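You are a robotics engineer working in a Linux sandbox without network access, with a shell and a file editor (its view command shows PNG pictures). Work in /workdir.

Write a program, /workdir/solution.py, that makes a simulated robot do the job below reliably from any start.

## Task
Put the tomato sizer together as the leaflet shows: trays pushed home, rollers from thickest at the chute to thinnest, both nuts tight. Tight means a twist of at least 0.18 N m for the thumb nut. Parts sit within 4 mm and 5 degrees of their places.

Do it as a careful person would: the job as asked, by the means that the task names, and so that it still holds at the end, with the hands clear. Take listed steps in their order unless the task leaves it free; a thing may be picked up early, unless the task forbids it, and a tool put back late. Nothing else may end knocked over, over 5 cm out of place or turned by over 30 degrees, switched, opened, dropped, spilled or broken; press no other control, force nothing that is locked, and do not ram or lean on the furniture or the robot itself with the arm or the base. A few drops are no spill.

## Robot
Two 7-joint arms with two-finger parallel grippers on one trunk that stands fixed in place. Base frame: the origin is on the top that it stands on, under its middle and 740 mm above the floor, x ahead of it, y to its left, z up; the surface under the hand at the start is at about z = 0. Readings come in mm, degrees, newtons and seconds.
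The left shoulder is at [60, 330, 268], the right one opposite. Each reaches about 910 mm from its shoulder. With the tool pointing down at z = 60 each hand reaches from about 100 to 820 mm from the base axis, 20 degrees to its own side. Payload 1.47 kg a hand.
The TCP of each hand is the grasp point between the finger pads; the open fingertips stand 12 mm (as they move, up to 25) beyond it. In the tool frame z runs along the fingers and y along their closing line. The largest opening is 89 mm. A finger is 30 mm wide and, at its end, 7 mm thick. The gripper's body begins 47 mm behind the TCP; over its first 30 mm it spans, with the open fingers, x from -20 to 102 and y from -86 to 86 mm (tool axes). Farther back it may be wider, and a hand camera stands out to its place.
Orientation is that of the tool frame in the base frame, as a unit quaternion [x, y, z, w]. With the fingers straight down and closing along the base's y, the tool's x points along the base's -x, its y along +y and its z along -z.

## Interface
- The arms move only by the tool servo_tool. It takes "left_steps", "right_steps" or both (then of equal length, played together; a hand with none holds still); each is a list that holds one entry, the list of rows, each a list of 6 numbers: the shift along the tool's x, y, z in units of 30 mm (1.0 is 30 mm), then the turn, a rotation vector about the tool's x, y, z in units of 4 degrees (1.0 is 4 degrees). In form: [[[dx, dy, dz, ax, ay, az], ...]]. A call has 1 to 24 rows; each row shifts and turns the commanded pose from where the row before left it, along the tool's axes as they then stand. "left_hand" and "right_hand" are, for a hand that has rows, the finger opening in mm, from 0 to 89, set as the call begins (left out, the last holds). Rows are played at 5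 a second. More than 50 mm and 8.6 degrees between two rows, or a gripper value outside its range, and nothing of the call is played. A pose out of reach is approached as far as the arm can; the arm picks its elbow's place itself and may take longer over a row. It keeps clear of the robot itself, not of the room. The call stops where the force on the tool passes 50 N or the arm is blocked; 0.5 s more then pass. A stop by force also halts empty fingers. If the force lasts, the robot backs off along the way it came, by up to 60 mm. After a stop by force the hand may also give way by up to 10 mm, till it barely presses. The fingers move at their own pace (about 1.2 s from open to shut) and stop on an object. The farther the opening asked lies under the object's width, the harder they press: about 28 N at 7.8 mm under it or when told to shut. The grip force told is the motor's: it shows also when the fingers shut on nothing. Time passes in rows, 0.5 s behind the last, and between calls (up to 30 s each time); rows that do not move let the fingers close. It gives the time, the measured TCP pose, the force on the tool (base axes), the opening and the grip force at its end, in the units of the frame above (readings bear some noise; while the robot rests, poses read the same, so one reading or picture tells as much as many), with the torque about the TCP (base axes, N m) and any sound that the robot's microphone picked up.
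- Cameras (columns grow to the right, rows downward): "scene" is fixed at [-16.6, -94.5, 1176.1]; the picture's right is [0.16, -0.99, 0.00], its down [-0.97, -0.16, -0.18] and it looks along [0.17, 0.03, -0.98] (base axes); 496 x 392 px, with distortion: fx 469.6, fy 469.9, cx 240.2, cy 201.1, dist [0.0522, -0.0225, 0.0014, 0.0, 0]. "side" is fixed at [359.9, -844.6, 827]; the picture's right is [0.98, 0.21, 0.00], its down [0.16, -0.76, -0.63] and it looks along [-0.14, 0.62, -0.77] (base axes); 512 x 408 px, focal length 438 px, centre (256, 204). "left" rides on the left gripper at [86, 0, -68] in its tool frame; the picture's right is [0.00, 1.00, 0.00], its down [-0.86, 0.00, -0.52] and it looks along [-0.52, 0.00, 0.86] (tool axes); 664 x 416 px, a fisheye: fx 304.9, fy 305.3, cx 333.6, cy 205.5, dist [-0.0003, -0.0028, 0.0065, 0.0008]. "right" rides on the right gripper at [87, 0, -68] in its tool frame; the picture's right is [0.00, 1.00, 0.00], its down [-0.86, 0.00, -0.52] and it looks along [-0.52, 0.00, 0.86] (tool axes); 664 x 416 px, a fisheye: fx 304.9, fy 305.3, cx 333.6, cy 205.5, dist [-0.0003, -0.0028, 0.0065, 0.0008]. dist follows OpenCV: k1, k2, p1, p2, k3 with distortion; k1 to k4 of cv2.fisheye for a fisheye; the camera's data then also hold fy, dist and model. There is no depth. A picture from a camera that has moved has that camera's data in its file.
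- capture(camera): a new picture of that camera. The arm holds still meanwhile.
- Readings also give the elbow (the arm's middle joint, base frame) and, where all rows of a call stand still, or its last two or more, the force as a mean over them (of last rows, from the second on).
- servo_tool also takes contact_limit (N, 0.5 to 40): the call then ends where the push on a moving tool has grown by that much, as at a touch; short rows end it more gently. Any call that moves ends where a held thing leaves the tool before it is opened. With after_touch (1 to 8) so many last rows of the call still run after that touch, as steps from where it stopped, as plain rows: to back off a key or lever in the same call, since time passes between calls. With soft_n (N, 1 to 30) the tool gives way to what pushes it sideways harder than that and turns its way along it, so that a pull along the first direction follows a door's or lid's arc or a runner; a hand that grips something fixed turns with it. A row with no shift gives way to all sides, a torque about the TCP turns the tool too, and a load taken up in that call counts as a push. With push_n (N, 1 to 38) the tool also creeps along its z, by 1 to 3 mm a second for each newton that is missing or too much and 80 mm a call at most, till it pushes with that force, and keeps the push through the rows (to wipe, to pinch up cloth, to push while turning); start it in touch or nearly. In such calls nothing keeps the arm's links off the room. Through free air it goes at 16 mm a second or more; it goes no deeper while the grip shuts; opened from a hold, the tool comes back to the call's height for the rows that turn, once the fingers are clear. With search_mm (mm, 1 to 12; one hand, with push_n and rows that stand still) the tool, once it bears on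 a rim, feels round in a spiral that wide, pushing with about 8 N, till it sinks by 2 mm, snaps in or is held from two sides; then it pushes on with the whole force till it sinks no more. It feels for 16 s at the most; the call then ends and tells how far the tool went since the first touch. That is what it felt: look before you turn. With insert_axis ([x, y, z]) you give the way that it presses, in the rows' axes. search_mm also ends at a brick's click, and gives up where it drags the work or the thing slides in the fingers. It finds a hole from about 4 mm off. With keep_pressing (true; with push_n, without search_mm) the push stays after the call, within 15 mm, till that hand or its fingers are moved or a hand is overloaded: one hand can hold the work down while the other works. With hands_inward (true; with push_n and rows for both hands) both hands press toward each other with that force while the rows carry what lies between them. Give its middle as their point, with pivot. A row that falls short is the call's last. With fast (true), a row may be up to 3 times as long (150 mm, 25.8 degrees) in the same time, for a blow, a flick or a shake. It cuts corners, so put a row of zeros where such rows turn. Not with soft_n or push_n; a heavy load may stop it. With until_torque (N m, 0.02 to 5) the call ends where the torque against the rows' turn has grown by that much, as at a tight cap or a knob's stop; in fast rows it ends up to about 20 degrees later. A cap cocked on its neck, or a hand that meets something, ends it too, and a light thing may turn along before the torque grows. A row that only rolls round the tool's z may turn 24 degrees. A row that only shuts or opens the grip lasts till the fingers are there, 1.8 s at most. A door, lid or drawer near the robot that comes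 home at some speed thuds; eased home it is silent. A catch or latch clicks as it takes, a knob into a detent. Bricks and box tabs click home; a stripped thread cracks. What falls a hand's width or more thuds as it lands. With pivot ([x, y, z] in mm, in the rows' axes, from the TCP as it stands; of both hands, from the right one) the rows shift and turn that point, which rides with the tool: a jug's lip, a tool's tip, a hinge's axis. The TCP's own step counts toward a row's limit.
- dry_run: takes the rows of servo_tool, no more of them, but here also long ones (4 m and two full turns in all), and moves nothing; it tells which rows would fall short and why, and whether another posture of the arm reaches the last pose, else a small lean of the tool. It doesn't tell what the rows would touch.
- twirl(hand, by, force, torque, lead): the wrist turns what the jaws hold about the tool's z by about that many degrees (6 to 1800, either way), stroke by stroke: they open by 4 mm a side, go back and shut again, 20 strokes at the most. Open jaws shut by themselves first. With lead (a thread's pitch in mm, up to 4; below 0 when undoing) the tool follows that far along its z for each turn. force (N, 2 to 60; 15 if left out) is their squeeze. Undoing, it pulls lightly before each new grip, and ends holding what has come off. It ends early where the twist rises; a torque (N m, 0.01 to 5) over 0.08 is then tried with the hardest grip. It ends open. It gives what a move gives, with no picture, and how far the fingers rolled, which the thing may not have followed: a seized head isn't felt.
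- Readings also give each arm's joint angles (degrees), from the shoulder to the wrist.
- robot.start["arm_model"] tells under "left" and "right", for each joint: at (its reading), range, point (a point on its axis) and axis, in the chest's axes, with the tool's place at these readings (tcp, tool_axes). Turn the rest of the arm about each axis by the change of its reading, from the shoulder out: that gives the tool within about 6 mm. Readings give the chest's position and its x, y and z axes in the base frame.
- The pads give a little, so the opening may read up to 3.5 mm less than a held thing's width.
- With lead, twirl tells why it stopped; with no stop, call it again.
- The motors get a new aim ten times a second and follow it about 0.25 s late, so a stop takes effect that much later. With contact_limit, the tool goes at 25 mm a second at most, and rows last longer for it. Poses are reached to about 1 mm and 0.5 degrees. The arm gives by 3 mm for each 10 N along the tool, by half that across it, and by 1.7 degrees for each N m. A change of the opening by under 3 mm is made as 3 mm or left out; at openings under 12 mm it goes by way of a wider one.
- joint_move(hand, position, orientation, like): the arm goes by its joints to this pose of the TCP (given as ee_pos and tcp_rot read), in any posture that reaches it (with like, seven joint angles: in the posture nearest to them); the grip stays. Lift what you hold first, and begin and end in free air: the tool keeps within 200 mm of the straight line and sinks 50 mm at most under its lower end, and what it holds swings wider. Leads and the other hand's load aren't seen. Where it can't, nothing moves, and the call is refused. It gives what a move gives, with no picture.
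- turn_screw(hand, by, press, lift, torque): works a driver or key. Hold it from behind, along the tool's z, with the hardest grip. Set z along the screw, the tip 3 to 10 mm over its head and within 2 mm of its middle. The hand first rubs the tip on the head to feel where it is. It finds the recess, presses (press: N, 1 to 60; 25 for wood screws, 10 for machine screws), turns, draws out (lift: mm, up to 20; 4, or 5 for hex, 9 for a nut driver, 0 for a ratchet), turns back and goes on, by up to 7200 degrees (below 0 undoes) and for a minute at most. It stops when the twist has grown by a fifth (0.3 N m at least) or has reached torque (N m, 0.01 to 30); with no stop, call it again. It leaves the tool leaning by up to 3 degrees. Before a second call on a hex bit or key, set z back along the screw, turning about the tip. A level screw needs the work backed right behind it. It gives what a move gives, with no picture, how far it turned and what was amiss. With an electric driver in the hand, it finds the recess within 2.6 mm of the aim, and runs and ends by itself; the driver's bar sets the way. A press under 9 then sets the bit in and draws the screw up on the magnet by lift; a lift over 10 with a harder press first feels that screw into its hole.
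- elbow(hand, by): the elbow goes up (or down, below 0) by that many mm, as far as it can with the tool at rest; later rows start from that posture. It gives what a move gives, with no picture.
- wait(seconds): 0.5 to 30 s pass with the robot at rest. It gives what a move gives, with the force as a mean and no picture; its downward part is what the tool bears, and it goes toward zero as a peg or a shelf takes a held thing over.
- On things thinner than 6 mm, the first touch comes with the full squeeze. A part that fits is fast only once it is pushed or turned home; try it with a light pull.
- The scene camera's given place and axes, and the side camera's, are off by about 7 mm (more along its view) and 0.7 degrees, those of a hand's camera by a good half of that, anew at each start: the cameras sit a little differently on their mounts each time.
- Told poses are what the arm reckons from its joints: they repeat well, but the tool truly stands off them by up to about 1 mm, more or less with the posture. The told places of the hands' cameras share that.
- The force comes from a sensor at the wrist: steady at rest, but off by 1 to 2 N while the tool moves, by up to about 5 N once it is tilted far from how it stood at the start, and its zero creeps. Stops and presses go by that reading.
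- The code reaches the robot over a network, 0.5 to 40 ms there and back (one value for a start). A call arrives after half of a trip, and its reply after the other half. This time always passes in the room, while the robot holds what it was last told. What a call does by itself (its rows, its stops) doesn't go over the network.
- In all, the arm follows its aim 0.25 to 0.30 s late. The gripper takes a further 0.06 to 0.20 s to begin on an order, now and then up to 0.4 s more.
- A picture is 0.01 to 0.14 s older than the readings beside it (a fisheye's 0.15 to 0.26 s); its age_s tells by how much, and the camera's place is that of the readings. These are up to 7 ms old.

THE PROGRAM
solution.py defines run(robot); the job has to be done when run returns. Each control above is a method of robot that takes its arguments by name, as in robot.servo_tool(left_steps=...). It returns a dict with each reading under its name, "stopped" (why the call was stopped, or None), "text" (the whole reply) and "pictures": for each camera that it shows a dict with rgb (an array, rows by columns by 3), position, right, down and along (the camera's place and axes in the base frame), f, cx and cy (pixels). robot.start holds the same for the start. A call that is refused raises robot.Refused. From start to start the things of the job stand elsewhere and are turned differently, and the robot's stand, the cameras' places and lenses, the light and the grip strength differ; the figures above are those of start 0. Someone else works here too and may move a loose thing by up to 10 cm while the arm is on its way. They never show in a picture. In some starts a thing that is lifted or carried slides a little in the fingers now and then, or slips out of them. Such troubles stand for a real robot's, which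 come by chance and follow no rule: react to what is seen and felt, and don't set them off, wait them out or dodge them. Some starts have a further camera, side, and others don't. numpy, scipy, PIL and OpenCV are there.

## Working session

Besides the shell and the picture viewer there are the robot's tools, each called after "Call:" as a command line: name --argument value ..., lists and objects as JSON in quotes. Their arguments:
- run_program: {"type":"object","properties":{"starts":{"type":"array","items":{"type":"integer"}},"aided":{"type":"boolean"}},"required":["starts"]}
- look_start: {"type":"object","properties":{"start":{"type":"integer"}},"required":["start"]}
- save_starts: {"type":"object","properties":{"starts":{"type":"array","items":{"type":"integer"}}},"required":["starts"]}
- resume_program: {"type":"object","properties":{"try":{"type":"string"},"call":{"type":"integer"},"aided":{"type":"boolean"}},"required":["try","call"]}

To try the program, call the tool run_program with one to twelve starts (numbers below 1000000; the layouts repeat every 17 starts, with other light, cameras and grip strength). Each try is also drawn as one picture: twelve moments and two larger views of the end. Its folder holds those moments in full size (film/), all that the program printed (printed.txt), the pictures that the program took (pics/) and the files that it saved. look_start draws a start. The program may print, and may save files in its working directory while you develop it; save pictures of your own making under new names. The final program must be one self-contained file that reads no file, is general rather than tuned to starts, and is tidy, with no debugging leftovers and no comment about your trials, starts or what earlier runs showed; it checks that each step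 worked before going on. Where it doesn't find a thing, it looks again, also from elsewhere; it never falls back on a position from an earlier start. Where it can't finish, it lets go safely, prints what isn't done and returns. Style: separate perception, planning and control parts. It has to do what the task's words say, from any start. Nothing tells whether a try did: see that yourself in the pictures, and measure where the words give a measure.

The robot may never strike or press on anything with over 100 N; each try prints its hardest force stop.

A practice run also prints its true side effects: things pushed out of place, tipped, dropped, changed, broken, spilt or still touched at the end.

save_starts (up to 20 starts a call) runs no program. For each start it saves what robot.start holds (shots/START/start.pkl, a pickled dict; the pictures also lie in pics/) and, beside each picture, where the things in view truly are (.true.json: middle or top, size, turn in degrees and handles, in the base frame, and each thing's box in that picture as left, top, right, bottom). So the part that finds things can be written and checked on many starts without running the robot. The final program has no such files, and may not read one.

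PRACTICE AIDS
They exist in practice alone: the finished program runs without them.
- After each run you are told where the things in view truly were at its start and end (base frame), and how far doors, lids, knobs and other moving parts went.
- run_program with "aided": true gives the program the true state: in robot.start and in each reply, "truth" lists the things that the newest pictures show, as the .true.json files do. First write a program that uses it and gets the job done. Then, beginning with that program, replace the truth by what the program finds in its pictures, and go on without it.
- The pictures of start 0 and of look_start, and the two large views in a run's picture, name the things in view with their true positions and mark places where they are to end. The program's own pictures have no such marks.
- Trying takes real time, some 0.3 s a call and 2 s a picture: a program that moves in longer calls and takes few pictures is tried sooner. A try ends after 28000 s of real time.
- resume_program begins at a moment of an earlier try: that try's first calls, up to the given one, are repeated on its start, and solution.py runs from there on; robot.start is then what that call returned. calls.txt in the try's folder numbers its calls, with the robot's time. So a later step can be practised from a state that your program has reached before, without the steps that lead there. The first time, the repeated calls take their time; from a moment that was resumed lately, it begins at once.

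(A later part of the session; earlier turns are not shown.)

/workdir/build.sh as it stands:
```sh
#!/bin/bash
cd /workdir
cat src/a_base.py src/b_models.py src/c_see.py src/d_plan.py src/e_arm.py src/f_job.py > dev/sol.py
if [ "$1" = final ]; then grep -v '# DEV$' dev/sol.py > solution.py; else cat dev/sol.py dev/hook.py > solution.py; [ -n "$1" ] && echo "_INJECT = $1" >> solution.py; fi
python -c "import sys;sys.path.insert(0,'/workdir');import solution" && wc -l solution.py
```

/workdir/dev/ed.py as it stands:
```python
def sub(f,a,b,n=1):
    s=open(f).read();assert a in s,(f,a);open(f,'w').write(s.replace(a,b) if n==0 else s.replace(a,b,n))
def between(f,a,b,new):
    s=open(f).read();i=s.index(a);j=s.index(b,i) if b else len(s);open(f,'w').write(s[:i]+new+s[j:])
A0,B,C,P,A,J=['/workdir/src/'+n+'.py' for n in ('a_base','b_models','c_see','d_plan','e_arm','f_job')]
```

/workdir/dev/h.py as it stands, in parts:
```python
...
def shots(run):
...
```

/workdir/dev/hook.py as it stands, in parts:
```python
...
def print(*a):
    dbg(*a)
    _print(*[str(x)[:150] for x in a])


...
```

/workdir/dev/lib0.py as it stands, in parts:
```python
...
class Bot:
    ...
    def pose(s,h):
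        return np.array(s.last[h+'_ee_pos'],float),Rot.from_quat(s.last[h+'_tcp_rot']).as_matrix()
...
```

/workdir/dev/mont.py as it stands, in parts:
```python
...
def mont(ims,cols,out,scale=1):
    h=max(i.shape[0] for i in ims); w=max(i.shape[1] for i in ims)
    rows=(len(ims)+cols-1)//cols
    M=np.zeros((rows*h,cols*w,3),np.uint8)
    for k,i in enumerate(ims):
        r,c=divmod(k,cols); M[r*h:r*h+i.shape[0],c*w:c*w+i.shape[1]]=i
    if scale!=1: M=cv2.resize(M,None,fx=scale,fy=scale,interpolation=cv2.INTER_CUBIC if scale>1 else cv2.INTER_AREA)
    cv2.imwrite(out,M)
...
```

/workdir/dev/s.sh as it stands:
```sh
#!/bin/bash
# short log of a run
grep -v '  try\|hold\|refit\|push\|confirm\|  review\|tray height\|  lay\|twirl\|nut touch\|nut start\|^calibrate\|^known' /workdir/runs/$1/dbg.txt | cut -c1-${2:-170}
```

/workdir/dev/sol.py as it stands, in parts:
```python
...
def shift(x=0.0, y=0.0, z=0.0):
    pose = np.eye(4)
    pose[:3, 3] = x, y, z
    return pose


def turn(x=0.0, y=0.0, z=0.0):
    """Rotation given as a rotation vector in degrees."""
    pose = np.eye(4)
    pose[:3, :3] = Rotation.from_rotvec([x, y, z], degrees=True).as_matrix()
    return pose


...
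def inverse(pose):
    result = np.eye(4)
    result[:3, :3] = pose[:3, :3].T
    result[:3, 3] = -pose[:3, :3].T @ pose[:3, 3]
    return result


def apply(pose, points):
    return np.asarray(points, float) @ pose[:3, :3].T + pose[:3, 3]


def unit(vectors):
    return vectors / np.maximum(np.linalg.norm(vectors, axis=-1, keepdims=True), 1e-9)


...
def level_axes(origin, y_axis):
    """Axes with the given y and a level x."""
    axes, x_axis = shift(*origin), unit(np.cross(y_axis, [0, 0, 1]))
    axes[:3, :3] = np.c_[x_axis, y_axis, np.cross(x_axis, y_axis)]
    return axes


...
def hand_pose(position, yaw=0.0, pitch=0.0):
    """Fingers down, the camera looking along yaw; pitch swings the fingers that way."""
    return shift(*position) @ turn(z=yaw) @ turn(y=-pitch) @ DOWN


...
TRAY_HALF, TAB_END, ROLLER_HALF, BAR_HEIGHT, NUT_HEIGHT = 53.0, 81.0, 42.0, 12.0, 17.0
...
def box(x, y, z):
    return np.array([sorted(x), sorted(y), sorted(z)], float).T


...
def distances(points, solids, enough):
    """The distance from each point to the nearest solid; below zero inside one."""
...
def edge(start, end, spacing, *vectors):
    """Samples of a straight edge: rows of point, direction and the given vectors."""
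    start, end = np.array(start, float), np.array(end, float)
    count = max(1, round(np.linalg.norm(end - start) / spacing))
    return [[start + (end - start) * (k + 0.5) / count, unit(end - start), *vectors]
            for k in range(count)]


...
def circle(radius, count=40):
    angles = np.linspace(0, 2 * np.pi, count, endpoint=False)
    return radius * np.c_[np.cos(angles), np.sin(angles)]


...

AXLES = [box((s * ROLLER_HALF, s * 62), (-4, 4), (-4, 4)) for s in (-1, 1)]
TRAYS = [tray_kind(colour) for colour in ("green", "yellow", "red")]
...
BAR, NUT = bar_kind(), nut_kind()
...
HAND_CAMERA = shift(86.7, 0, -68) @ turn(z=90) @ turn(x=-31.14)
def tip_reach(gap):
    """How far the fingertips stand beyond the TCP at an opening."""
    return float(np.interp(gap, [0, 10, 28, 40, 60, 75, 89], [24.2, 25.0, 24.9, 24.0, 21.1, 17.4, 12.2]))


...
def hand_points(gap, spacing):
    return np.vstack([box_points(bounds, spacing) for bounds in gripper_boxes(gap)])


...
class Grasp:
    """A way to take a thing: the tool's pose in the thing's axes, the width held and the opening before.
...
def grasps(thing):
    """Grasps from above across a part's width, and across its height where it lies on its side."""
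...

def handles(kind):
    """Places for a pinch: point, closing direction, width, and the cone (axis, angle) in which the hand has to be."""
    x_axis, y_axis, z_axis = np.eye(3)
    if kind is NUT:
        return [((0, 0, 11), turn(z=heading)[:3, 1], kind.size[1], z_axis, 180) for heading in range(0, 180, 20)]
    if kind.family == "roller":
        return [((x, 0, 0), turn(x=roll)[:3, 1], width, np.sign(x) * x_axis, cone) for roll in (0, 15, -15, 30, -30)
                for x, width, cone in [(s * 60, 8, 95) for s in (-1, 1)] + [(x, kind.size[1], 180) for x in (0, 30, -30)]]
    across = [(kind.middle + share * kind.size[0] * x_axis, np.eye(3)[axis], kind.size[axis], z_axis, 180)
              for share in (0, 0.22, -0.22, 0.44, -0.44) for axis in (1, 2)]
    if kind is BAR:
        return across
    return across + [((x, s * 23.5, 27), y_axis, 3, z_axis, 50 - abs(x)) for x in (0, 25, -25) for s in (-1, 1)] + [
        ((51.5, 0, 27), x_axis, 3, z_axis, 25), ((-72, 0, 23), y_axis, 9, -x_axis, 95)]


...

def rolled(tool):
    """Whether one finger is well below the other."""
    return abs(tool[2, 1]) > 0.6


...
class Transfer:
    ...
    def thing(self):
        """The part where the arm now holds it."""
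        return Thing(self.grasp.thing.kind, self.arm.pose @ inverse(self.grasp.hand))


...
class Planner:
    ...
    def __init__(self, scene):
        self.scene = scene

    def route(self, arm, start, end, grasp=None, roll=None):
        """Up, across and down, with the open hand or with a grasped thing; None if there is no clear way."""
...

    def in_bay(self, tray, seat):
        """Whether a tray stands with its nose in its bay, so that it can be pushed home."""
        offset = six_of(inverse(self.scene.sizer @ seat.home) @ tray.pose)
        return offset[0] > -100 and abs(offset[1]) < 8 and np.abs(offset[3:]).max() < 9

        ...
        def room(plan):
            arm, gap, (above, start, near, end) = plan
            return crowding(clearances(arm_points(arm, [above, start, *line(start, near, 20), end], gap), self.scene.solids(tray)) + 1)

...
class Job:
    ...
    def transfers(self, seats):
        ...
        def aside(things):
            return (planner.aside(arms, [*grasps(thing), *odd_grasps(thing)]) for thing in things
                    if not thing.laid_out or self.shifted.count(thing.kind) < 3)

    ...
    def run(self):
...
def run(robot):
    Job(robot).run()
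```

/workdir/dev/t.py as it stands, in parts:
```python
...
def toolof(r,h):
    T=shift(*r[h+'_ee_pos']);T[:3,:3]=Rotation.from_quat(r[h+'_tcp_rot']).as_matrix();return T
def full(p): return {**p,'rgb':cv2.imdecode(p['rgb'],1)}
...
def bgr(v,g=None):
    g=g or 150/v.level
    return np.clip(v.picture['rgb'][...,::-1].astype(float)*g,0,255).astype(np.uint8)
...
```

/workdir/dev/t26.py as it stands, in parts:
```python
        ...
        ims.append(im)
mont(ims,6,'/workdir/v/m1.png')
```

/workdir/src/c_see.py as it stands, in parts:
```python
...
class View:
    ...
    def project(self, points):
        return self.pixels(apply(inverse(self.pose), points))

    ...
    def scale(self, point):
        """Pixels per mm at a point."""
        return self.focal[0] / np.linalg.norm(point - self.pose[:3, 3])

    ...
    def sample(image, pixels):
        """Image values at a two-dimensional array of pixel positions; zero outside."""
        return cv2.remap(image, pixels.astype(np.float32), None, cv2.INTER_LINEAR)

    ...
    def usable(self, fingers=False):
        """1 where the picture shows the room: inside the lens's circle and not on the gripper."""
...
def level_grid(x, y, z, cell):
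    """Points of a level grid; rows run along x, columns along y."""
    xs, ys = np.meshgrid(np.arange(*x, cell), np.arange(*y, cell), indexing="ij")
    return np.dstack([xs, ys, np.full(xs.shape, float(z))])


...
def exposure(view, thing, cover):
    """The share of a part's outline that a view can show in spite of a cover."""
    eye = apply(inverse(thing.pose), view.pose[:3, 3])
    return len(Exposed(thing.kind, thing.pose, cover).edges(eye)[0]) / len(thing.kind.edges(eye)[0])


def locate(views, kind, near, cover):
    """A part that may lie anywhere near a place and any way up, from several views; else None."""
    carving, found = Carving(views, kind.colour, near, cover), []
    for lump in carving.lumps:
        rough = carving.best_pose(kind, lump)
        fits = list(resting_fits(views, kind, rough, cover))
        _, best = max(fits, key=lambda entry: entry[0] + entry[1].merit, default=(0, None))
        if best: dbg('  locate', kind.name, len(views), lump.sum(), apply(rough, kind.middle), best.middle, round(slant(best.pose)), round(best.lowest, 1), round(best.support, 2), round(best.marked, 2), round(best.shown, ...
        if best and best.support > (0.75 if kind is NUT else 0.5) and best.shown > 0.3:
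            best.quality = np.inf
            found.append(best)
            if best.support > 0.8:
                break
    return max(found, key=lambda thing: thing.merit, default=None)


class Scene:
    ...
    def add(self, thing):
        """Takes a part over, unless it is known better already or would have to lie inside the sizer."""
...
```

```bash
cd /workdir/dev && cat > e19.py <<'E'
from ed import *
sub(C,"        if best and best.support > (0.75 if kind is NUT else 0.5) and best.shown > 0.3:\n","        if (best and best.support > (0.75 if kind is NUT else 0.5) and best.shown > 0.3\n                and sum(exposure(view, best, cover) for view in views) > 0.6):\n")
E
python e19.py; cd ..; ./build.sh; sed -n '/#806/,/#880/p' runs/029_start14/dbg.txt | grep -v locate | cut -c1-140 | awk '/try/{c++; if(c>3) next} !/try/{c=0} {print}' | head -24; cd dev; timeout 500 python t25.py 029_start14:806 | grep -v locate | cut -c1-150
```

```text
2357 solution.py
Trying again: no hand can take the thumb nut. #806
  review front keeper bar [-1.5  0.1  0.7 -0.4 -0.4  0.3] 2.3 0.99 1.0 #824
  review red tray [-0.9  0.7 -1.1  1.6  0.4 -0.8] 1.7 0.76 1.0 #824
  review yellow tray [-0.6 -0.9 -1.2  0.1  0.1 -0.7] 2.2 0.86 1.0 #824
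  review green tray [-0.1  1.4 -0.6 -0.2 -0.3  1.3] 2.7 0.68 1.0 #824
lead thumb nut [ 490.1 -262.2    0. ] #824
Trying again: no hand can take the thumb nut. #839
  review front keeper bar [-0.7 -0.   0.7 -0.5  0.1  0.3] 1.4 0.98 1.0 #857
  review red tray [-0.9  1.  -1.   1.6  0.6 -0.8] 1.8 0.83 1.0 #857
  review yellow tray [-0.5 -0.9 -1.5  0.3 -0.1 -0.7] 2.2 0.89 1.0 #857
  review green tray [-0.1  1.1 -1.2 -0.2 -0.3  1. ] 2.3 0.61 1.0 #857
lead thumb nut [ 490.  -262.3    0. ] #857
  try right aside thumb nut [431.   9.  30. -17.   0.  15.] [ 434.  -29.   69. -241.    0.   15.] 36.0 True True #873
PLAN aside right 1853.1 #875
  refit thumb nut [0.4 0.2 0.  0.  0.  0. ] 1.0 1.0 #877
lead thumb nut [ 439.7 -534.7    0. ] #887
  try right aside thumb nut [ 429.  -30.   29. -103.    0.   55.] [ 402.  -28.   70. -107.    0.  -35.] 45.0 True True #903
PLAN aside right 1914.6 #904
  refit thumb nut [-0.1  0.3  0.   0.   0.   0. ] 1.0 1.0 #906
lead thumb nut [ 399.7 -534.6    0. ] #915
  try right aside thumb nut [ 394.  -34.   32. -281.    0.  -28.] [ 393.  -34.   66. -101.    0.   62.] 45.0 True True #932
PLAN aside right 1971.0 #933
  refit thumb nut [ 0.  -0.4 -0.8 -0.3 -0.  -0. ] 0.98 1.0 #935
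lead thumb nut [ 399.7 -534.6    0. ] #945
029_start14:806
   (0.1, 0, 'sizer', 'right', 2.3, True, 15, [2.0, 11.0, 11.0], [-0.25, 0.05, -0.97], 1)
   (-0.0, 0, 'thumb nut', 'right', 1.0, False, 15, [0.0, -0.0, 10.0], [-0.22, 0.13, -0.97], 1)
   (-0.1, 0, 'leaflet', 'right', 2.2, False, 15, [-0.0, -0.0, 10.0], [-0.23, -0.13, -0.97], 1)
   (-1.4, 0, 'keeper bar', 'right', 2.3, False, 0, [-0.0, -0.0, 12.0], [0.0, -0.0, -1.0], 1)
   (-1.9, 0, 'thick roller', 'right', 2.3, True, 0, [-0.0, -0.0, 14.0], [0.0, -0.0, -1.0], 1)
   (-2.4, 0, 'leaflet', 'right', 2.3, False, 15, [-0.0, -0.0, 10.0], [-0.25, 0.05, -0.97], 1)
   (-6.0, 0, 'sizer', 'right', 0.6, False, 15, [0.0, 0.0, 10.0], [0.26, 0.04, -0.97], 1)
```

```bash
cd /workdir/dev && cat > e20.py <<'E'
from ed import *
between(P,'def handles(kind):','def rolled(tool):','''def pinches(kind):
    """Where a part can be pinched: a point, how far that may vary, the closing axis and the width."""
    if kind is NUT:
        return [((0, 0, 11), (0, 0, 3), 1, kind.size[1]), (kind.middle, (0, 0, 0), 2, kind.size[2])]
    if kind.family == "roller":
        return [((0, 0, 0), (36, 0, 0), 1, kind.size[1])] + [((s * 56, 0, 0), (3, 0, 0), 1, 8) for s in (-1, 1)]
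    across = [(kind.middle, (kind.size / 2 - 4) * (np.arange(3) != axis), axis, kind.size[axis]) for axis in (1, 2)]
    walls = [((0, s * 23.5, 27), (35, 0, 0), 1, 3) for s in (-1, 1)] + [((51.5, 0, 27), (0, 0, 0), 0, 3)]
    return across if kind is BAR else across + walls + [((-72, 0, 23), (4, 0, 3), 1, 9)]


def odd_grasps(thing, chance, count=4000):
    """Random grasps for a part in a tight place: also by a wall, a tab or an axle, from well aslant, with a pad's edge."""
    kind, places = thing.kind, pinches(thing.kind)
    shell = [(thing.pose, TRAY_SHELL if kind.family == "tray" else kind.boxes)]
    for _ in range(count):
        point, spread, axis, width = places[chance.integers(len(places))]
        point = np.add(point, np.multiply(spread, chance.uniform(-1, 1, 3)))
        spin, lean, aside, past = chance.uniform((-180, -60, -11, 3), (180, 35, 11, 8))
        closing = turn(x=spin * (kind.family == "roller"), z=spin * (kind is NUT))[:3, axis] * chance.choice((-1, 1))
        axes = level_axes(apply(thing.pose, point), thing.pose[:3, :3] @ closing)
        tool = axes @ hand_pose([0, 0, 0], 0, lean) @ shift(aside, 0, past - tip_reach(width))
        points = apply(tool, hand_points(round(width + 9), 7))
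        if abs(axes[2, 1]) < 0.55 and points[:, 2].min() > 1.5 and distances(points, shell, 3).min() > 2.4:
            cost = ((lean / 30) ** 2 + 10 * axes[2, 1] ** 2 + (aside / 8) ** 2 + (8 - past) / 3
                    + np.linalg.norm(point - kind.middle) / 40)
            yield from (Grasp(thing, inverse(thing.pose) @ tool, width, width + room, cost + (room < 18), True) for room in (18, 9))


''')
sub(B,'''AXLES = [''','''TRAY_SHELL = np.array([box((-TRAY_HALF, TRAY_HALF), (-25, 25), (0, 3)), box((-TAB_END, -TRAY_HALF), (-5, 5), (12, 32))]
                      + [box((s * 50, s * TRAY_HALF), (-25, 25), (0, 34)) for s in (-1, 1)]
                      + [box((-TRAY_HALF, TRAY_HALF), (s * 22, s * 25), (0, 34)) for s in (-1, 1)])
AXLES = [''')
sub(P,'''        self.scene = scene

''','''        self.scene, self.chance = scene, np.random.default_rng(0)

''')
sub(P,'''    def in_bay(self''','''    def ways_aside(self, arms, thing):
        """Groups of transfers that put a thing aside: with the usual grasps, then with odd ones that have room."""
        yield self.aside(arms, list(grasps(thing)))
        solids = self.scene.solids(thing)
        roomy = [grasp for grasp in odd_grasps(thing, self.chance)
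                 if distances(apply(grasp.tool, hand_points(round(grasp.opening), 7)), solids, 2).min() > 1]
        yield self.aside(arms, roomy[:400]) if roomy else ()

    def in_bay(self''')
sub(J,'''            return (planner.aside(arms, [*grasps(thing), *odd_grasps(thing)]) for thing in things
                    if not thing.laid_out or self.shifted.count(thing.kind) < 3)''','''            return (plans for thing in things if not thing.laid_out or self.shifted.count(thing.kind) < 3
                    for plans in planner.ways_aside(arms, thing))''')
E
python e20.py; cd ..; ./build.sh; cd dev; timeout 570 python t24.py 029_start14:806 028_start3:400 028_start6:352 021_start5:522 028_start0:762 028_start10:817 2>&1 | grep -v '  locate' | sed 's/np.float64//g' | cut -c1-260
```

```text
2365 solution.py
029_start14:806 ('thumb nut', array([90.1, -7.5,  8.8]), -111, 180)
   10.0 ('thumb nut', ('right', 'aside', 'grasp slant', 7, 'w', (27.0), (45.0), '-> slant', 180, 'tool', 7, 'fall', (-0.3), 'at', [440.0, -535.0], 'settles', 180), True, 'tip', array([ 1. ,  4.1, 12.8]), array([0., 0., 0.]), (3.0722481823435235))
028_start3:400 ('red tray', array([-118.7,   18.8,   18.2]), 102, 3)
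   40.7 ('red tray', ('right', 'aside', 'grasp slant', 5, 'w', 3, 21, '-> slant', 0, 'tool', 5, 'fall', (0.4), 'at', [279.0, -475.0], 'settles', 0), True, 'tip', array([-20.1,  23.5,  20. ]), array([0., 0., 0.]), (9.0))
028_start6:352 ('thickest roller', array([-36.2, 183.1,  21.1]), -144, 4)
   16.9 ('thickest roller', ('right', 'aside', 'grasp slant', 19, 'w', 8, 26, '-> slant', 0, 'tool', 20, 'fall', (0.4), 'at', [320.0, -415.0], 'settles', 0), True, 'tip', array([-63.2,   0.6,  -1.7]), array([-0., 30.,  0.]), (1.5950939380618632))
021_start5:522 ('thickest roller', array([-28.9, 191.8,  19.7]), -3, 0)
   20.5 ('thin roller', ('left', 'aside', 'grasp slant', 11, 'w', (28.0), (46.0), '-> slant', 0, 'tool', 11, 'fall', (0.3), 'at', [200.0, 84.0], 'settles', 0), True, 'tip', array([-16.2,  -0.5,  -3.9]), array([0., 0., 0.]), (4.046651974346059))
028_start0:762 ('thumb nut', array([ 68.2, 183.1,  16.4]), 146, 131)
   18.2 ('thumb nut', ('right', 'aside', 'grasp slant', 23, 'w', (27.0), (45.0), '-> slant', 0, 'tool', 23, 'fall', (-0.2), 'at', [467.0, 216.0], 'settles', 0), True, 'tip', array([1.9, 3.2, 8.1]), array([0., 0., 0.]), (1.3117143725520586))
028_start10:817 ('thumb nut', array([95.2, 88.9,  8.4]), 83, 180)
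   9.8 ('thumb nut', ('right', 'aside', 'grasp slant', 12, 'w', (27.0), (45.0), '-> slant', 180, 'tool', 12, 'fall', (0.1), 'at', [480.0, -175.0], 'settles', 180), True, 'tip', array([-2.8, -8.9,  9.8]), array([0., 0., 0.]), (5.916772648480376))
```

```bash
cd /workdir && ./build.sh '{"count":{"nut":2,"roller":1,"bar":1,"tray":1},"span":[0.05,0.45],"p":0.7,"seed":3}'
```

```text
2366 solution.py
```

Call:
run_program --starts '[3,8,6,14,1,12]' --aided true

```text
start 3: the program ran to its end; ended at 3626 s after 1996 calls; force stops 0; side effects: none; picture: runs/030_start3/film.png
truly, at the start (base frame, mm): catch tray middle [343.0, -479.0, 17.0], turned -14.0 degrees; catch tray middle [80.0, -499.0, 17.0], turned -105.0 degrees; catch tray middle [198.0, -207.0, 17.0], turned 23.0 degrees; thickest roller middle [226.0, 166.0, 30.0], turned -127.0 degrees; thick roller middle [296.0, 259.0, 30.0], turned -127.0 degrees; thin roller middle [192.0, 119.0, 30.0], turned -127.0 degrees; thinnest roller middle [261.0, 212.0, 30.0], turned -127.0 degrees; keeper bar middle [420.0, -462.0, 6.0], turned -91.0 degrees; keeper bar middle [475.0, -492.0, 6.0], turned -90.0 degrees; thumb nut middle [473.0, 47.0, 9.0], turned 103.0 degrees; thumb nut middle [495.0, 176.0, 9.0], turned -45.0 degrees; leaflet middle [610.0, -175.0, 133.0], turned -90.0 degrees; roller rack middle [243.0, 189.0, 17.0], turned -127.0 degrees
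truly, at the end (base frame, mm): catch tray middle [377.0, -98.0, 21.0], turned -90.0 degrees; catch tray middle [377.0, -156.0, 21.0], turned -90.0 degrees; catch tray middle [377.0, -213.0, 21.0], turned -90.0 degrees; thickest roller middle [400.0, -71.0, 70.0], turned -90.0 degrees; thick roller middle [400.0, -127.0, 70.0], turned -90.0 degrees; thin roller middle [400.0, -184.0, 70.0], turned -90.0 degrees; thinnest roller middle [401.0, -239.0, 70.0], turned 90.0 degrees; keeper bar middle [349.0, -155.0, 84.0], turned 90.0 degrees; keeper bar middle [452.0, -155.0, 84.0], turned 90.0 degrees; thumb nut middle [594.0, 32.0, 12.0], turned 48.0 degrees; thumb nut middle [452.0, -155.0, 99.0], turned 124.0 degrees; guide roller middle [265.0, 460.0, 25.0], turned -90.0 degrees; guide roller middle [265.0, 390.0, 25.0], turned -90.0 degrees; retaining cap middle [345.0, 460.0, 8.0], turned -90.0 degrees
Trying again: the part slipped out of the right hand.
Trying again: dropped on purpose.
Trying again: dropped on purpose.
Trying again: the part slipped out of the right hand.
Trying again: dropped on purpose.
Trying again: dropped on purpose.
Trying again: no hand can take the thumb nut.
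Trying again: no hand can take the thumb nut.
Trying again: no hand can take the thumb nut.
Giving up: the thumb nut is nowhere to be seen.
Not done: front thumb nut.

start 8: the program ran to its end; ended at 1267 s after 549 calls; force stops 0; side effects: none; picture: runs/030_start8/film.png
truly, at the start (base frame, mm): catch tray middle [251.0, -298.0, 17.0], turned 91.0 degrees; catch tray middle [303.0, -431.0, 17.0], turned 81.0 degrees; catch tray middle [134.0, -47.0, 17.0], turned -144.0 degrees; thickest roller middle [336.0, 296.0, 30.0], turned -85.0 degrees; thick roller middle [326.0, 411.0, 30.0], turned -85.0 degrees; thin roller middle [341.0, 238.0, 30.0], turned -85.0 degrees; thinnest roller middle [331.0, 353.0, 30.0], turned -85.0 degrees; keeper bar middle [403.0, -318.0, 6.0], turned -92.0 degrees; keeper bar middle [547.0, -344.0, 6.0], turned 147.0 degrees; thumb nut middle [457.0, 203.0, 9.0], turned 172.0 degrees; thumb nut middle [455.0, 437.0, 9.0], turned 145.0 degrees; leaflet middle [624.0, -2.0, 133.0], turned -92.0 degrees; roller rack middle [334.0, 324.0, 17.0], turned -85.0 degrees
truly, at the end (base frame, mm): catch tray middle [377.0, 52.0, 21.0], turned -90.0 degrees; catch tray middle [377.0, -6.0, 21.0], turned -90.0 degrees; catch tray middle [377.0, -63.0, 21.0], turned -90.0 degrees; thickest roller middle [401.0, 79.0, 70.0], turned -90.0 degrees; thick roller middle [400.0, 23.0, 70.0], turned -90.0 degrees; thin roller middle [400.0, -33.0, 70.0], turned -90.0 degrees; thinnest roller middle [401.0, -89.0, 70.0], turned -90.0 degrees; keeper bar middle [349.0, -5.0, 84.0], turned 90.0 degrees; keeper bar middle [453.0, -5.0, 84.0], turned -90.0 degrees; thumb nut middle [348.0, -5.0, 99.0], turned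 74.0 degrees; thumb nut middle [452.0, -5.0, 99.0], turned 100.0 degrees; guide roller middle [265.0, 610.0, 25.0], turned -90.0 degrees; guide roller middle [265.0, 540.0, 25.0], turned -90.0 degrees; retaining cap middle [345.0, 610.0, 8.0], turned -90.0 degrees; retaining cap middle [345.0, 540.0, 8.0], turned -90.0 degrees; peel plate middle [425.0, 575.0, 36.0], turned -90.0 degrees
Trying again: dropped on purpose.
Trying again: dropped on purpose.
Trying again: dropped on purpose.
Trying again: the keeper bar isn't where it was.
Trying again: the part slipped out of the right hand.
The sizer is put together.

start 6: the program ran to its end; ended at 1932 s after 907 calls; force stops 0; side effects: none; picture: runs/030_start6/film.png
truly, at the start (base frame, mm): catch tray middle [256.0, -358.0, 17.0], turned -69.0 degrees; catch tray middle [343.0, -504.0, 17.0], turned 10.0 degrees; catch tray middle [161.0, -108.0, 17.0], turned -135.0 degrees; thickest roller middle [280.0, 209.0, 30.0], turned -74.0 degrees; thick roller middle [248.0, 320.0, 30.0], turned -74.0 degrees; thin roller middle [296.0, 153.0, 30.0], turned -74.0 degrees; thinnest roller middle [264.0, 264.0, 30.0], turned -74.0 degrees; keeper bar middle [433.0, -405.0, 6.0], turned -83.0 degrees; keeper bar middle [492.0, -313.0, 6.0], turned -95.0 degrees; thumb nut middle [429.0, 163.0, 9.0], turned 133.0 degrees; thumb nut middle [395.0, 342.0, 9.0], turned 36.0 degrees; roller rack middle [272.0, 236.0, 17.0], turned -74.0 degrees; leaflet middle [629.0, -55.0, 133.0], turned -90.0 degrees
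truly, at the end (base frame, mm): catch tray middle [377.0, 3.0, 21.0], turned -90.0 degrees; catch tray middle [377.0, -55.0, 21.0], turned -90.0 degrees; catch tray middle [377.0, -112.0, 21.0], turned -90.0 degrees; thickest roller middle [400.0, 28.0, 70.0], turned -90.0 degrees; thick roller middle [400.0, -27.0, 70.0], turned -90.0 degrees; thin roller middle [400.0, -84.0, 70.0], turned -90.0 degrees; thinnest roller middle [400.0, -139.0, 70.0], turned -90.0 degrees; keeper bar middle [349.0, -54.0, 84.0], turned 90.0 degrees; keeper bar middle [452.0, -55.0, 84.0], turned -90.0 degrees; thumb nut middle [452.0, -55.0, 99.0], turned -158.0 degrees; thumb nut middle [348.0, -55.0, 99.0], turned -2.0 degrees; guide roller middle [265.0, 560.0, 25.0], turned -90.0 degrees; guide roller middle [265.0, 490.0, 25.0], turned -90.0 degrees; retaining cap middle [345.0, 560.0, 8.0], turned -90.0 degrees; retaining cap middle [345.0, 490.0, 8.0], turned -90.0 degrees; peel plate middle [425.0, 525.0, 36.0], turned -90.0 degrees
Trying again: dropped on purpose.
Trying again: dropped on purpose.
Trying again: dropped on purpose.
Trying again: dropped on purpose.
Trying again: dropped on purpose.
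The sizer is put together.

start 14: the program ran to its end; ended at 1250 s after 555 calls; force stops 0; side effects: none; picture: runs/030_start14/film.png
truly, at the start (base frame, mm): catch tray middle [187.0, -518.0, 17.0], turned -95.0 degrees; catch tray middle [237.0, -699.0, 17.0], turned 57.0 degrees; catch tray middle [219.0, -309.0, 17.0], turned -164.0 degrees; thickest roller middle [182.0, -89.0, 30.0], turned -97.0 degrees; thick roller middle [197.0, 26.0, 30.0], turned -97.0 degrees; thin roller middle [175.0, -146.0, 30.0], turned -97.0 degrees; thinnest roller middle [189.0, -31.0, 30.0], turned -97.0 degrees; keeper bar middle [400.0, -572.0, 6.0], turned -90.0 degrees; keeper bar middle [588.0, -604.0, 6.0], turned -145.0 degrees; thumb nut middle [481.0, 55.0, 9.0], turned 147.0 degrees; thumb nut middle [350.0, 91.0, 9.0], turned 14.0 degrees; leaflet middle [621.0, -260.0, 133.0], turned -89.0 degrees; roller rack middle [186.0, -61.0, 17.0], turned -97.0 degrees
truly, at the end (base frame, mm): catch tray middle [377.0, -196.0, 21.0], turned -90.0 degrees; catch tray middle [377.0, -255.0, 21.0], turned -90.0 degrees; catch tray middle [377.0, -314.0, 21.0], turned -90.0 degrees; thickest roller middle [400.0, -171.0, 70.0], turned -90.0 degrees; thick roller middle [400.0, -227.0, 70.0], turned -90.0 degrees; thin roller middle [399.0, -283.0, 70.0], turned -90.0 degrees; thinnest roller middle [400.0, -338.0, 70.0], turned -90.0 degrees; keeper bar middle [452.0, -254.0, 84.0], turned 90.0 degrees; keeper bar middle [349.0, -255.0, 84.0], turned -90.0 degrees; thumb nut middle [452.0, -255.0, 99.0], turned 71.0 degrees; thumb nut middle [348.0, -255.0, 99.0], turned -16.0 degrees; hub flange middle [280.0, 775.0, 25.0], turned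 -90.0 degrees; guide roller middle [265.0, 360.0, 25.0], turned -90.0 degrees; cover flange middle [420.0, 775.0, 9.0], turned -90.0 degrees
Trying again: dropped on purpose.
Trying again: the red tray can't be pushed home.
Trying again: dropped on purpose.
Trying again: dropped on purpose.
The sizer is put together.

start 1: the program ran to its end; ended at 1377 s after 620 calls; force stops 0; side effects: none; picture: runs/030_start1/film.png
truly, at the start (base frame, mm): catch tray middle [297.0, -609.0, 17.0], turned -89.0 degrees; catch tray middle [238.0, -776.0, 17.0], turned 154.0 degrees; catch tray middle [203.0, -415.0, 17.0], turned 134.0 degrees; thickest roller middle [229.0, -51.0, 30.0], turned -50.0 degrees; thick roller middle [155.0, 38.0, 30.0], turned -50.0 degrees; thin roller middle [266.0, -96.0, 30.0], turned -50.0 degrees; thinnest roller middle [192.0, -7.0, 30.0], turned -50.0 degrees; keeper bar middle [417.0, -622.0, 6.0], turned -98.0 degrees; keeper bar middle [480.0, -620.0, 6.0], turned 94.0 degrees; thumb nut middle [439.0, -84.0, 9.0], turned -82.0 degrees; thumb nut middle [643.0, -34.0, 9.0], turned 125.0 degrees; peel plate middle [425.0, 225.0, 36.0], turned -90.0 degrees; retaining cap middle [345.0, 190.0, 8.0], turned -90.0 degrees; plate stand middle [425.0, 225.0, 8.0], turned -90.0 degrees; roller rack middle [211.0, -30.0, 17.0], turned -50.0 degrees; guide roller middle [265.0, 190.0, 25.0], turned -90.0 degrees
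truly, at the end (base frame, mm): catch tray middle [377.0, -298.0, 21.0], turned -90.0 degrees; catch tray middle [377.0, -355.0, 21.0], turned -89.0 degrees; catch tray middle [377.0, -414.0, 21.0], turned -90.0 degrees; thickest roller middle [401.0, -272.0, 70.0], turned -90.0 degrees; thick roller middle [400.0, -327.0, 70.0], turned -90.0 degrees; thin roller middle [400.0, -384.0, 70.0], turned -90.0 degrees; thinnest roller middle [400.0, -440.0, 70.0], turned -90.0 degrees; keeper bar middle [349.0, -356.0, 84.0], turned 90.0 degrees; keeper bar middle [453.0, -356.0, 84.0], turned 90.0 degrees; thumb nut middle [348.0, -355.0, 99.0], turned -155.0 degrees; thumb nut middle [452.0, -355.0, 99.0], turned -159.0 degrees; hub flange middle [280.0, 675.0, 25.0], turned -90.0 degrees; basil label roll middle [275.0, 790.0, 23.0], turned -90.0 degrees; cover flange middle [420.0, 675.0, 9.0], turned -90.0 degrees
Trying again: dropped on purpose.
Trying again: dropped on purpose.
Trying again: dropped on purpose.
Trying again: dropped on purpose.
Trying again: the thumb nut isn't where it was.
The sizer is put together.

start 12: the program ran to its end; ended at 3783 s after 2191 calls; force stops 0; side effects: none; picture: runs/030_start12/film.png
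truly, at the start (base frame, mm): catch tray middle [116.0, -714.0, 17.0], turned -162.0 degrees; catch tray middle [342.0, -869.0, 17.0], turned -139.0 degrees; catch tray middle [252.0, -640.0, 17.0], turned 91.0 degrees; thickest roller middle [259.0, -147.0, 30.0], turned -55.0 degrees; thick roller middle [193.0, -52.0, 30.0], turned -55.0 degrees; thin roller middle [292.0, -194.0, 30.0], turned -55.0 degrees; thinnest roller middle [226.0, -99.0, 30.0], turned -55.0 degrees; keeper bar middle [569.0, -777.0, 6.0], turned 111.0 degrees; keeper bar middle [463.0, -767.0, 6.0], turned -76.0 degrees; thumb nut middle [412.0, -209.0, 9.0], turned -140.0 degrees; thumb nut middle [568.0, -112.0, 9.0], turned 41.0 degrees; guide roller middle [265.0, 90.0, 25.0], turned -90.0 degrees; roller rack middle [243.0, -123.0, 17.0], turned -55.0 degrees; peel plate middle [425.0, 125.0, 36.0], turned -90.0 degrees; retaining cap middle [345.0, 90.0, 8.0], turned -90.0 degrees; guide roller middle [265.0, 160.0, 25.0], turned -90.0 degrees
truly, at the end (base frame, mm): catch tray middle [377.0, -397.0, 21.0], turned -90.0 degrees; catch tray middle [377.0, -456.0, 21.0], turned -90.0 degrees; catch tray middle [377.0, -514.0, 21.0], turned -90.0 degrees; thickest roller middle [399.0, -371.0, 70.0], turned -90.0 degrees; thick roller middle [399.0, -427.0, 70.0], turned -90.0 degrees; thin roller middle [399.0, -483.0, 70.0], turned -90.0 degrees; thinnest roller middle [400.0, -539.0, 70.0], turned -90.0 degrees; keeper bar middle [348.0, -455.0, 84.0], turned 90.0 degrees; keeper bar middle [452.0, -455.0, 84.0], turned -90.0 degrees; thumb nut middle [212.0, -132.0, 14.0], turned -64.0 degrees; thumb nut middle [452.0, -455.0, 99.0], turned 89.0 degrees; hub flange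 middle [280.0, 575.0, 25.0], turned -90.0 degrees; cover flange middle [420.0, 575.0, 9.0], turned -90.0 degrees
Trying again: dropped on purpose.
Trying again: the fingers don't get down to the green tray.
Trying again: dropped on purpose.
Trying again: dropped on purpose.
Trying again: dropped on purpose.
Trying again: dropped on purpose.
Giving up: the thumb nut is nowhere to be seen.
Not done: front thumb nut.
```

```bash
cd /workdir; dev/s.sh 030_start3 140 | tac | sed '/dropped on purpose/q' | tac | cut -c1-150 | awk '/^lead/{l++; if(l>3) next} {print}' | grep -v 'locate' | head -14; dev/s.sh 030_start12 140 | tac | sed '/dropped on purpose/q' | tac | grep -v 'locate' | head -8; cd dev; cat > t29.py <<'E'
# zoomed pictures that show a base point best: RUN first x y z
from h import *
ims=[]
for a in sys.argv[1:]:
    run,first,*p=a.split(':');p=np.array(p,float);C=[]
    for i,c,last,make,_,truth in shots(run):
        if i>int(first) and c in('left','right'):
            eye=(toolof(last,c)@HAND_CAMERA);q=apply(inverse(eye),p)
            if q[2]>0.85*np.linalg.norm(q) and all(np.linalg.norm(eye[:3,3]-e)>60 for _,_,_,e in C): C.append((np.linalg.norm(q),i,make,eye[:3,3]))
    for d,i,make,_ in sorted(C,key=lambda c:c[0])[:4]:
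        v=make();w=int(60*v.scale(p));im=np.ascontiguousarray(bgr(v));c=v.project(p[None])[0].astype(int)
        im=cv2.copyMakeBorder(im,w,w,w,w,0)[c[1]:c[1]+2*w,c[0]:c[0]+2*w];im=cv2.resize(im,(280,280),interpolation=cv2.INTER_CUBIC);im=np.clip(255*(im/255.)**.6,0,255).astype(np.uint8)
        cv2.putText(im,f'{run[4:]} {i}',(5,270),0,.5,(0,255,255),1);ims.append(im)
mont(ims,4,'/workdir/v/m1.png')
E
python t29.py 030_start3:900:594:32:12 030_start12:900:212:-132:14
```

```text
Trying again: dropped on purpose. #552
  LOST at [ 40.6 280.1 199.3] from [ 39.9 280.6  -0.3] #552
  TRUTH thumb nut [([188, 198, 16], 155), ([203, 215, 9], 180)] #559
lead thumb nut [442.1 123.2   0. ] #559
Trying again: no hand can take the thumb nut. #574
lead thumb nut [588.4  40.3   0. ] #577
lead thumb nut [442.1 123.2   0. ] #588
  untwist right [-72.7 -29.2  -1.9 129.   -0.7  80.2   0.8] None #765
Trying again: no hand can take the thumb nut. #1155
  untwist right [-72.9 -29.1  -1.7 129.   -0.7  80.    0.8] None #1181
  untwist right [-72.4 -29.2  -2.  129.1  -1.1  80.1   1. ] None #1324
  untwist right [-72.4 -29.1  -1.9 129.1  -1.   80.1   1. ] None #1377
  untwist right [-72.9 -29.1  -1.7 129.   -0.7  80.2   0.9] None #1607
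  untwist right [-72.6 -29.3  -1.9 129.2  -0.8  79.9   0.8] None #1645
Trying again: dropped on purpose. #502
  LOST at [ 24.1 221.4 199.3] from [ 11.5 246.1  -0. ] #502
  TRUTH thumb nut [([-188, 323, 14], 180), ([183, 348, 14], 90)] #509
lead thumb nut [ 427.3 -232.1    0. ] #509
lead thumb nut [ 444.7 -511.2    0. ] #524
lead thumb nut [ 399.7 -454.9    0. ] #542
lead thumb nut [ 458.1 -404.     0. ] #557
lead thumb nut [ 342.1 -375.2    0. ] #572
```

View /workdir/v/m1.png

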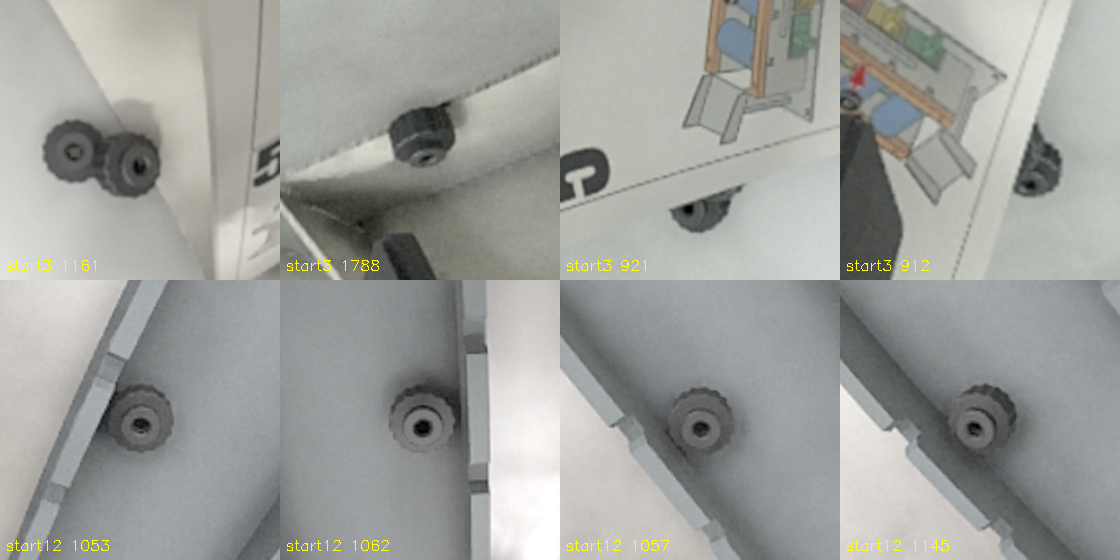

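```bash
cd /workdir/dev && cat > t30.py <<'E'
from h import *
import multiprocessing as mp
def one(run):
    out={'rack':[],'nut':[]};rack=None;k=0
    for i,c,last,make,_,truth in shots(run):
        if c not in('left','right') or not truth or i>560: continue
        R=[t for t in truth if t['name']=='roller rack'];N=[t for t in truth if 'nut' in t['name'] and t['centre'][2]<10]
        if not R and not N: continue
        k+=1
        if k%2: continue
        v=make()
        for name,sets in (('rack',[apply(shift(*t['centre'][:2])@turn(z=t['yaw']+90),level_grid((-25,26),(-100,101),5,5).reshape(-1,3)) for t in R]),('nut',[np.c_[circle(10,24)+t['centre'][:2],np.full(24,17 if t['tilt']<90 else 12)] for t in N])):
            for pts in sets:
                q=apply(inverse(v.pose),pts)
                if (q[:,2]/np.linalg.norm(q,axis=1)).mean()<0.75 or unit(pts.mean(0)-v.pose[:3,3])[2]>-0.6: continue
                px=v.project(pts)[:,None];ok=(v.sample(v.usable(),px)[:,0]>.99)&(v.sample(v.hsv[...,1].copy(),px)[:,0]<.36)
                rgb=v.sample(v.rgb,px)[:,0][ok]
                if len(rgb)>15:
                    m=np.median(rgb,axis=0)
                    if m.max()<0.8*v.level: out[name].append(((m[2]-m[0])/m.max(),m.max()/v.level))
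    return run+' '+' | '.join(f"{n} n={len(a)} blue {np.round(np.percentile(np.array(a)[:,0],[5,50,95]),2)} val {np.round(np.percentile(np.array(a)[:,1],[5,50,95]),2)}" for n,a in out.items() if a)
np.set_printoptions(precision=2)
for o in mp.Pool(2).imap(one,['030_start1','030_start3','030_start6','030_start8','030_start12','030_start14','029_start10','028_start0','019_start4','019_start11','021_start2','021_start5']): print(o)
E
timeout 570 python t30.py
```

```text
030_start1 rack n=5 blue [0.11 0.17 0.27] val [0.19 0.29 0.63] | nut n=4 blue [-0.01  0.04  0.06] val [0.21 0.35 0.35]
030_start3 rack n=5 blue [0.11 0.13 0.19] val [0.28 0.35 0.56] | nut n=9 blue [0.   0.04 0.07] val [0.31 0.4  0.66]
030_start6 rack n=5 blue [0.12 0.17 0.2 ] val [0.22 0.37 0.58] | nut n=6 blue [0.01 0.04 0.05] val [0.31 0.45 0.74]
030_start8 rack n=5 blue [0.1  0.13 0.19] val [0.23 0.32 0.65] | nut n=9 blue [-0.02  0.02  0.04] val [0.28 0.38 0.55]
030_start12 rack n=4 blue [0.15 0.16 0.17] val [0.3  0.31 0.37] | nut n=7 blue [-0.02  0.03  0.04] val [0.26 0.37 0.6 ]
030_start14 rack n=10 blue [0.1  0.13 0.19] val [0.28 0.37 0.7 ] | nut n=4 blue [-0.03  0.    0.04] val [0.18 0.27 0.38]
029_start10 rack n=5 blue [0.08 0.1  0.16] val [0.38 0.6  0.74] | nut n=21 blue [0.   0.03 0.07] val [0.22 0.34 0.42]
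028_start0 rack n=5 blue [0.11 0.12 0.17] val [0.34 0.55 0.73] | nut n=11 blue [0.01 0.05 0.07] val [0.34 0.36 0.71]
019_start4 rack n=2 blue [0.07 0.07 0.07] val [0.52 0.64 0.76] | nut n=6 blue [0.01 0.03 0.05] val [0.3  0.5  0.67]
019_start11 rack n=6 blue [0.09 0.11 0.13] val [0.3  0.54 0.64] | nut n=6 blue [-0.02  0.03  0.05] val [0.28 0.33 0.5 ]
021_start2 rack n=2 blue [0.16 0.19 0.22] val [0.26 0.31 0.36] | nut n=2 blue [0.05 0.06 0.06] val [0.33 0.36 0.38]
021_start5 rack n=10 blue [0.1  0.22 0.27] val [0.22 0.27 0.65] | nut n=16 blue [0.03 0.06 0.07] val [0.32 0.39 0.47]
```

```bash
cd /workdir && ls && cat build.sh && wc -l src/*.py && ls runs 2>/dev/null | tail -5
```

```text
build.sh
dev
pics
runs
shots
solution.py
src
start0
v
#!/bin/bash
cd /workdir
cat src/a_base.py src/b_models.py src/c_see.py src/d_plan.py src/e_arm.py src/f_job.py > dev/sol.py
if [ "$1" = final ]; then grep -v '# DEV$' dev/sol.py > solution.py; else cat dev/sol.py dev/hook.py > solution.py; [ -n "$1" ] && echo "_INJECT = $1" >> solution.py; fi
python -c "import sys;sys.path.insert(0,'/workdir');import solution" && wc -l solution.py
   118 src/a_base.py
   323 src/b_models.py
   643 src/c_see.py
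   452 src/d_plan.py
   135 src/e_arm.py
   585 src/f_job.py
  2256 total
030_start12
030_start14
030_start3
030_start6
030_start8
```

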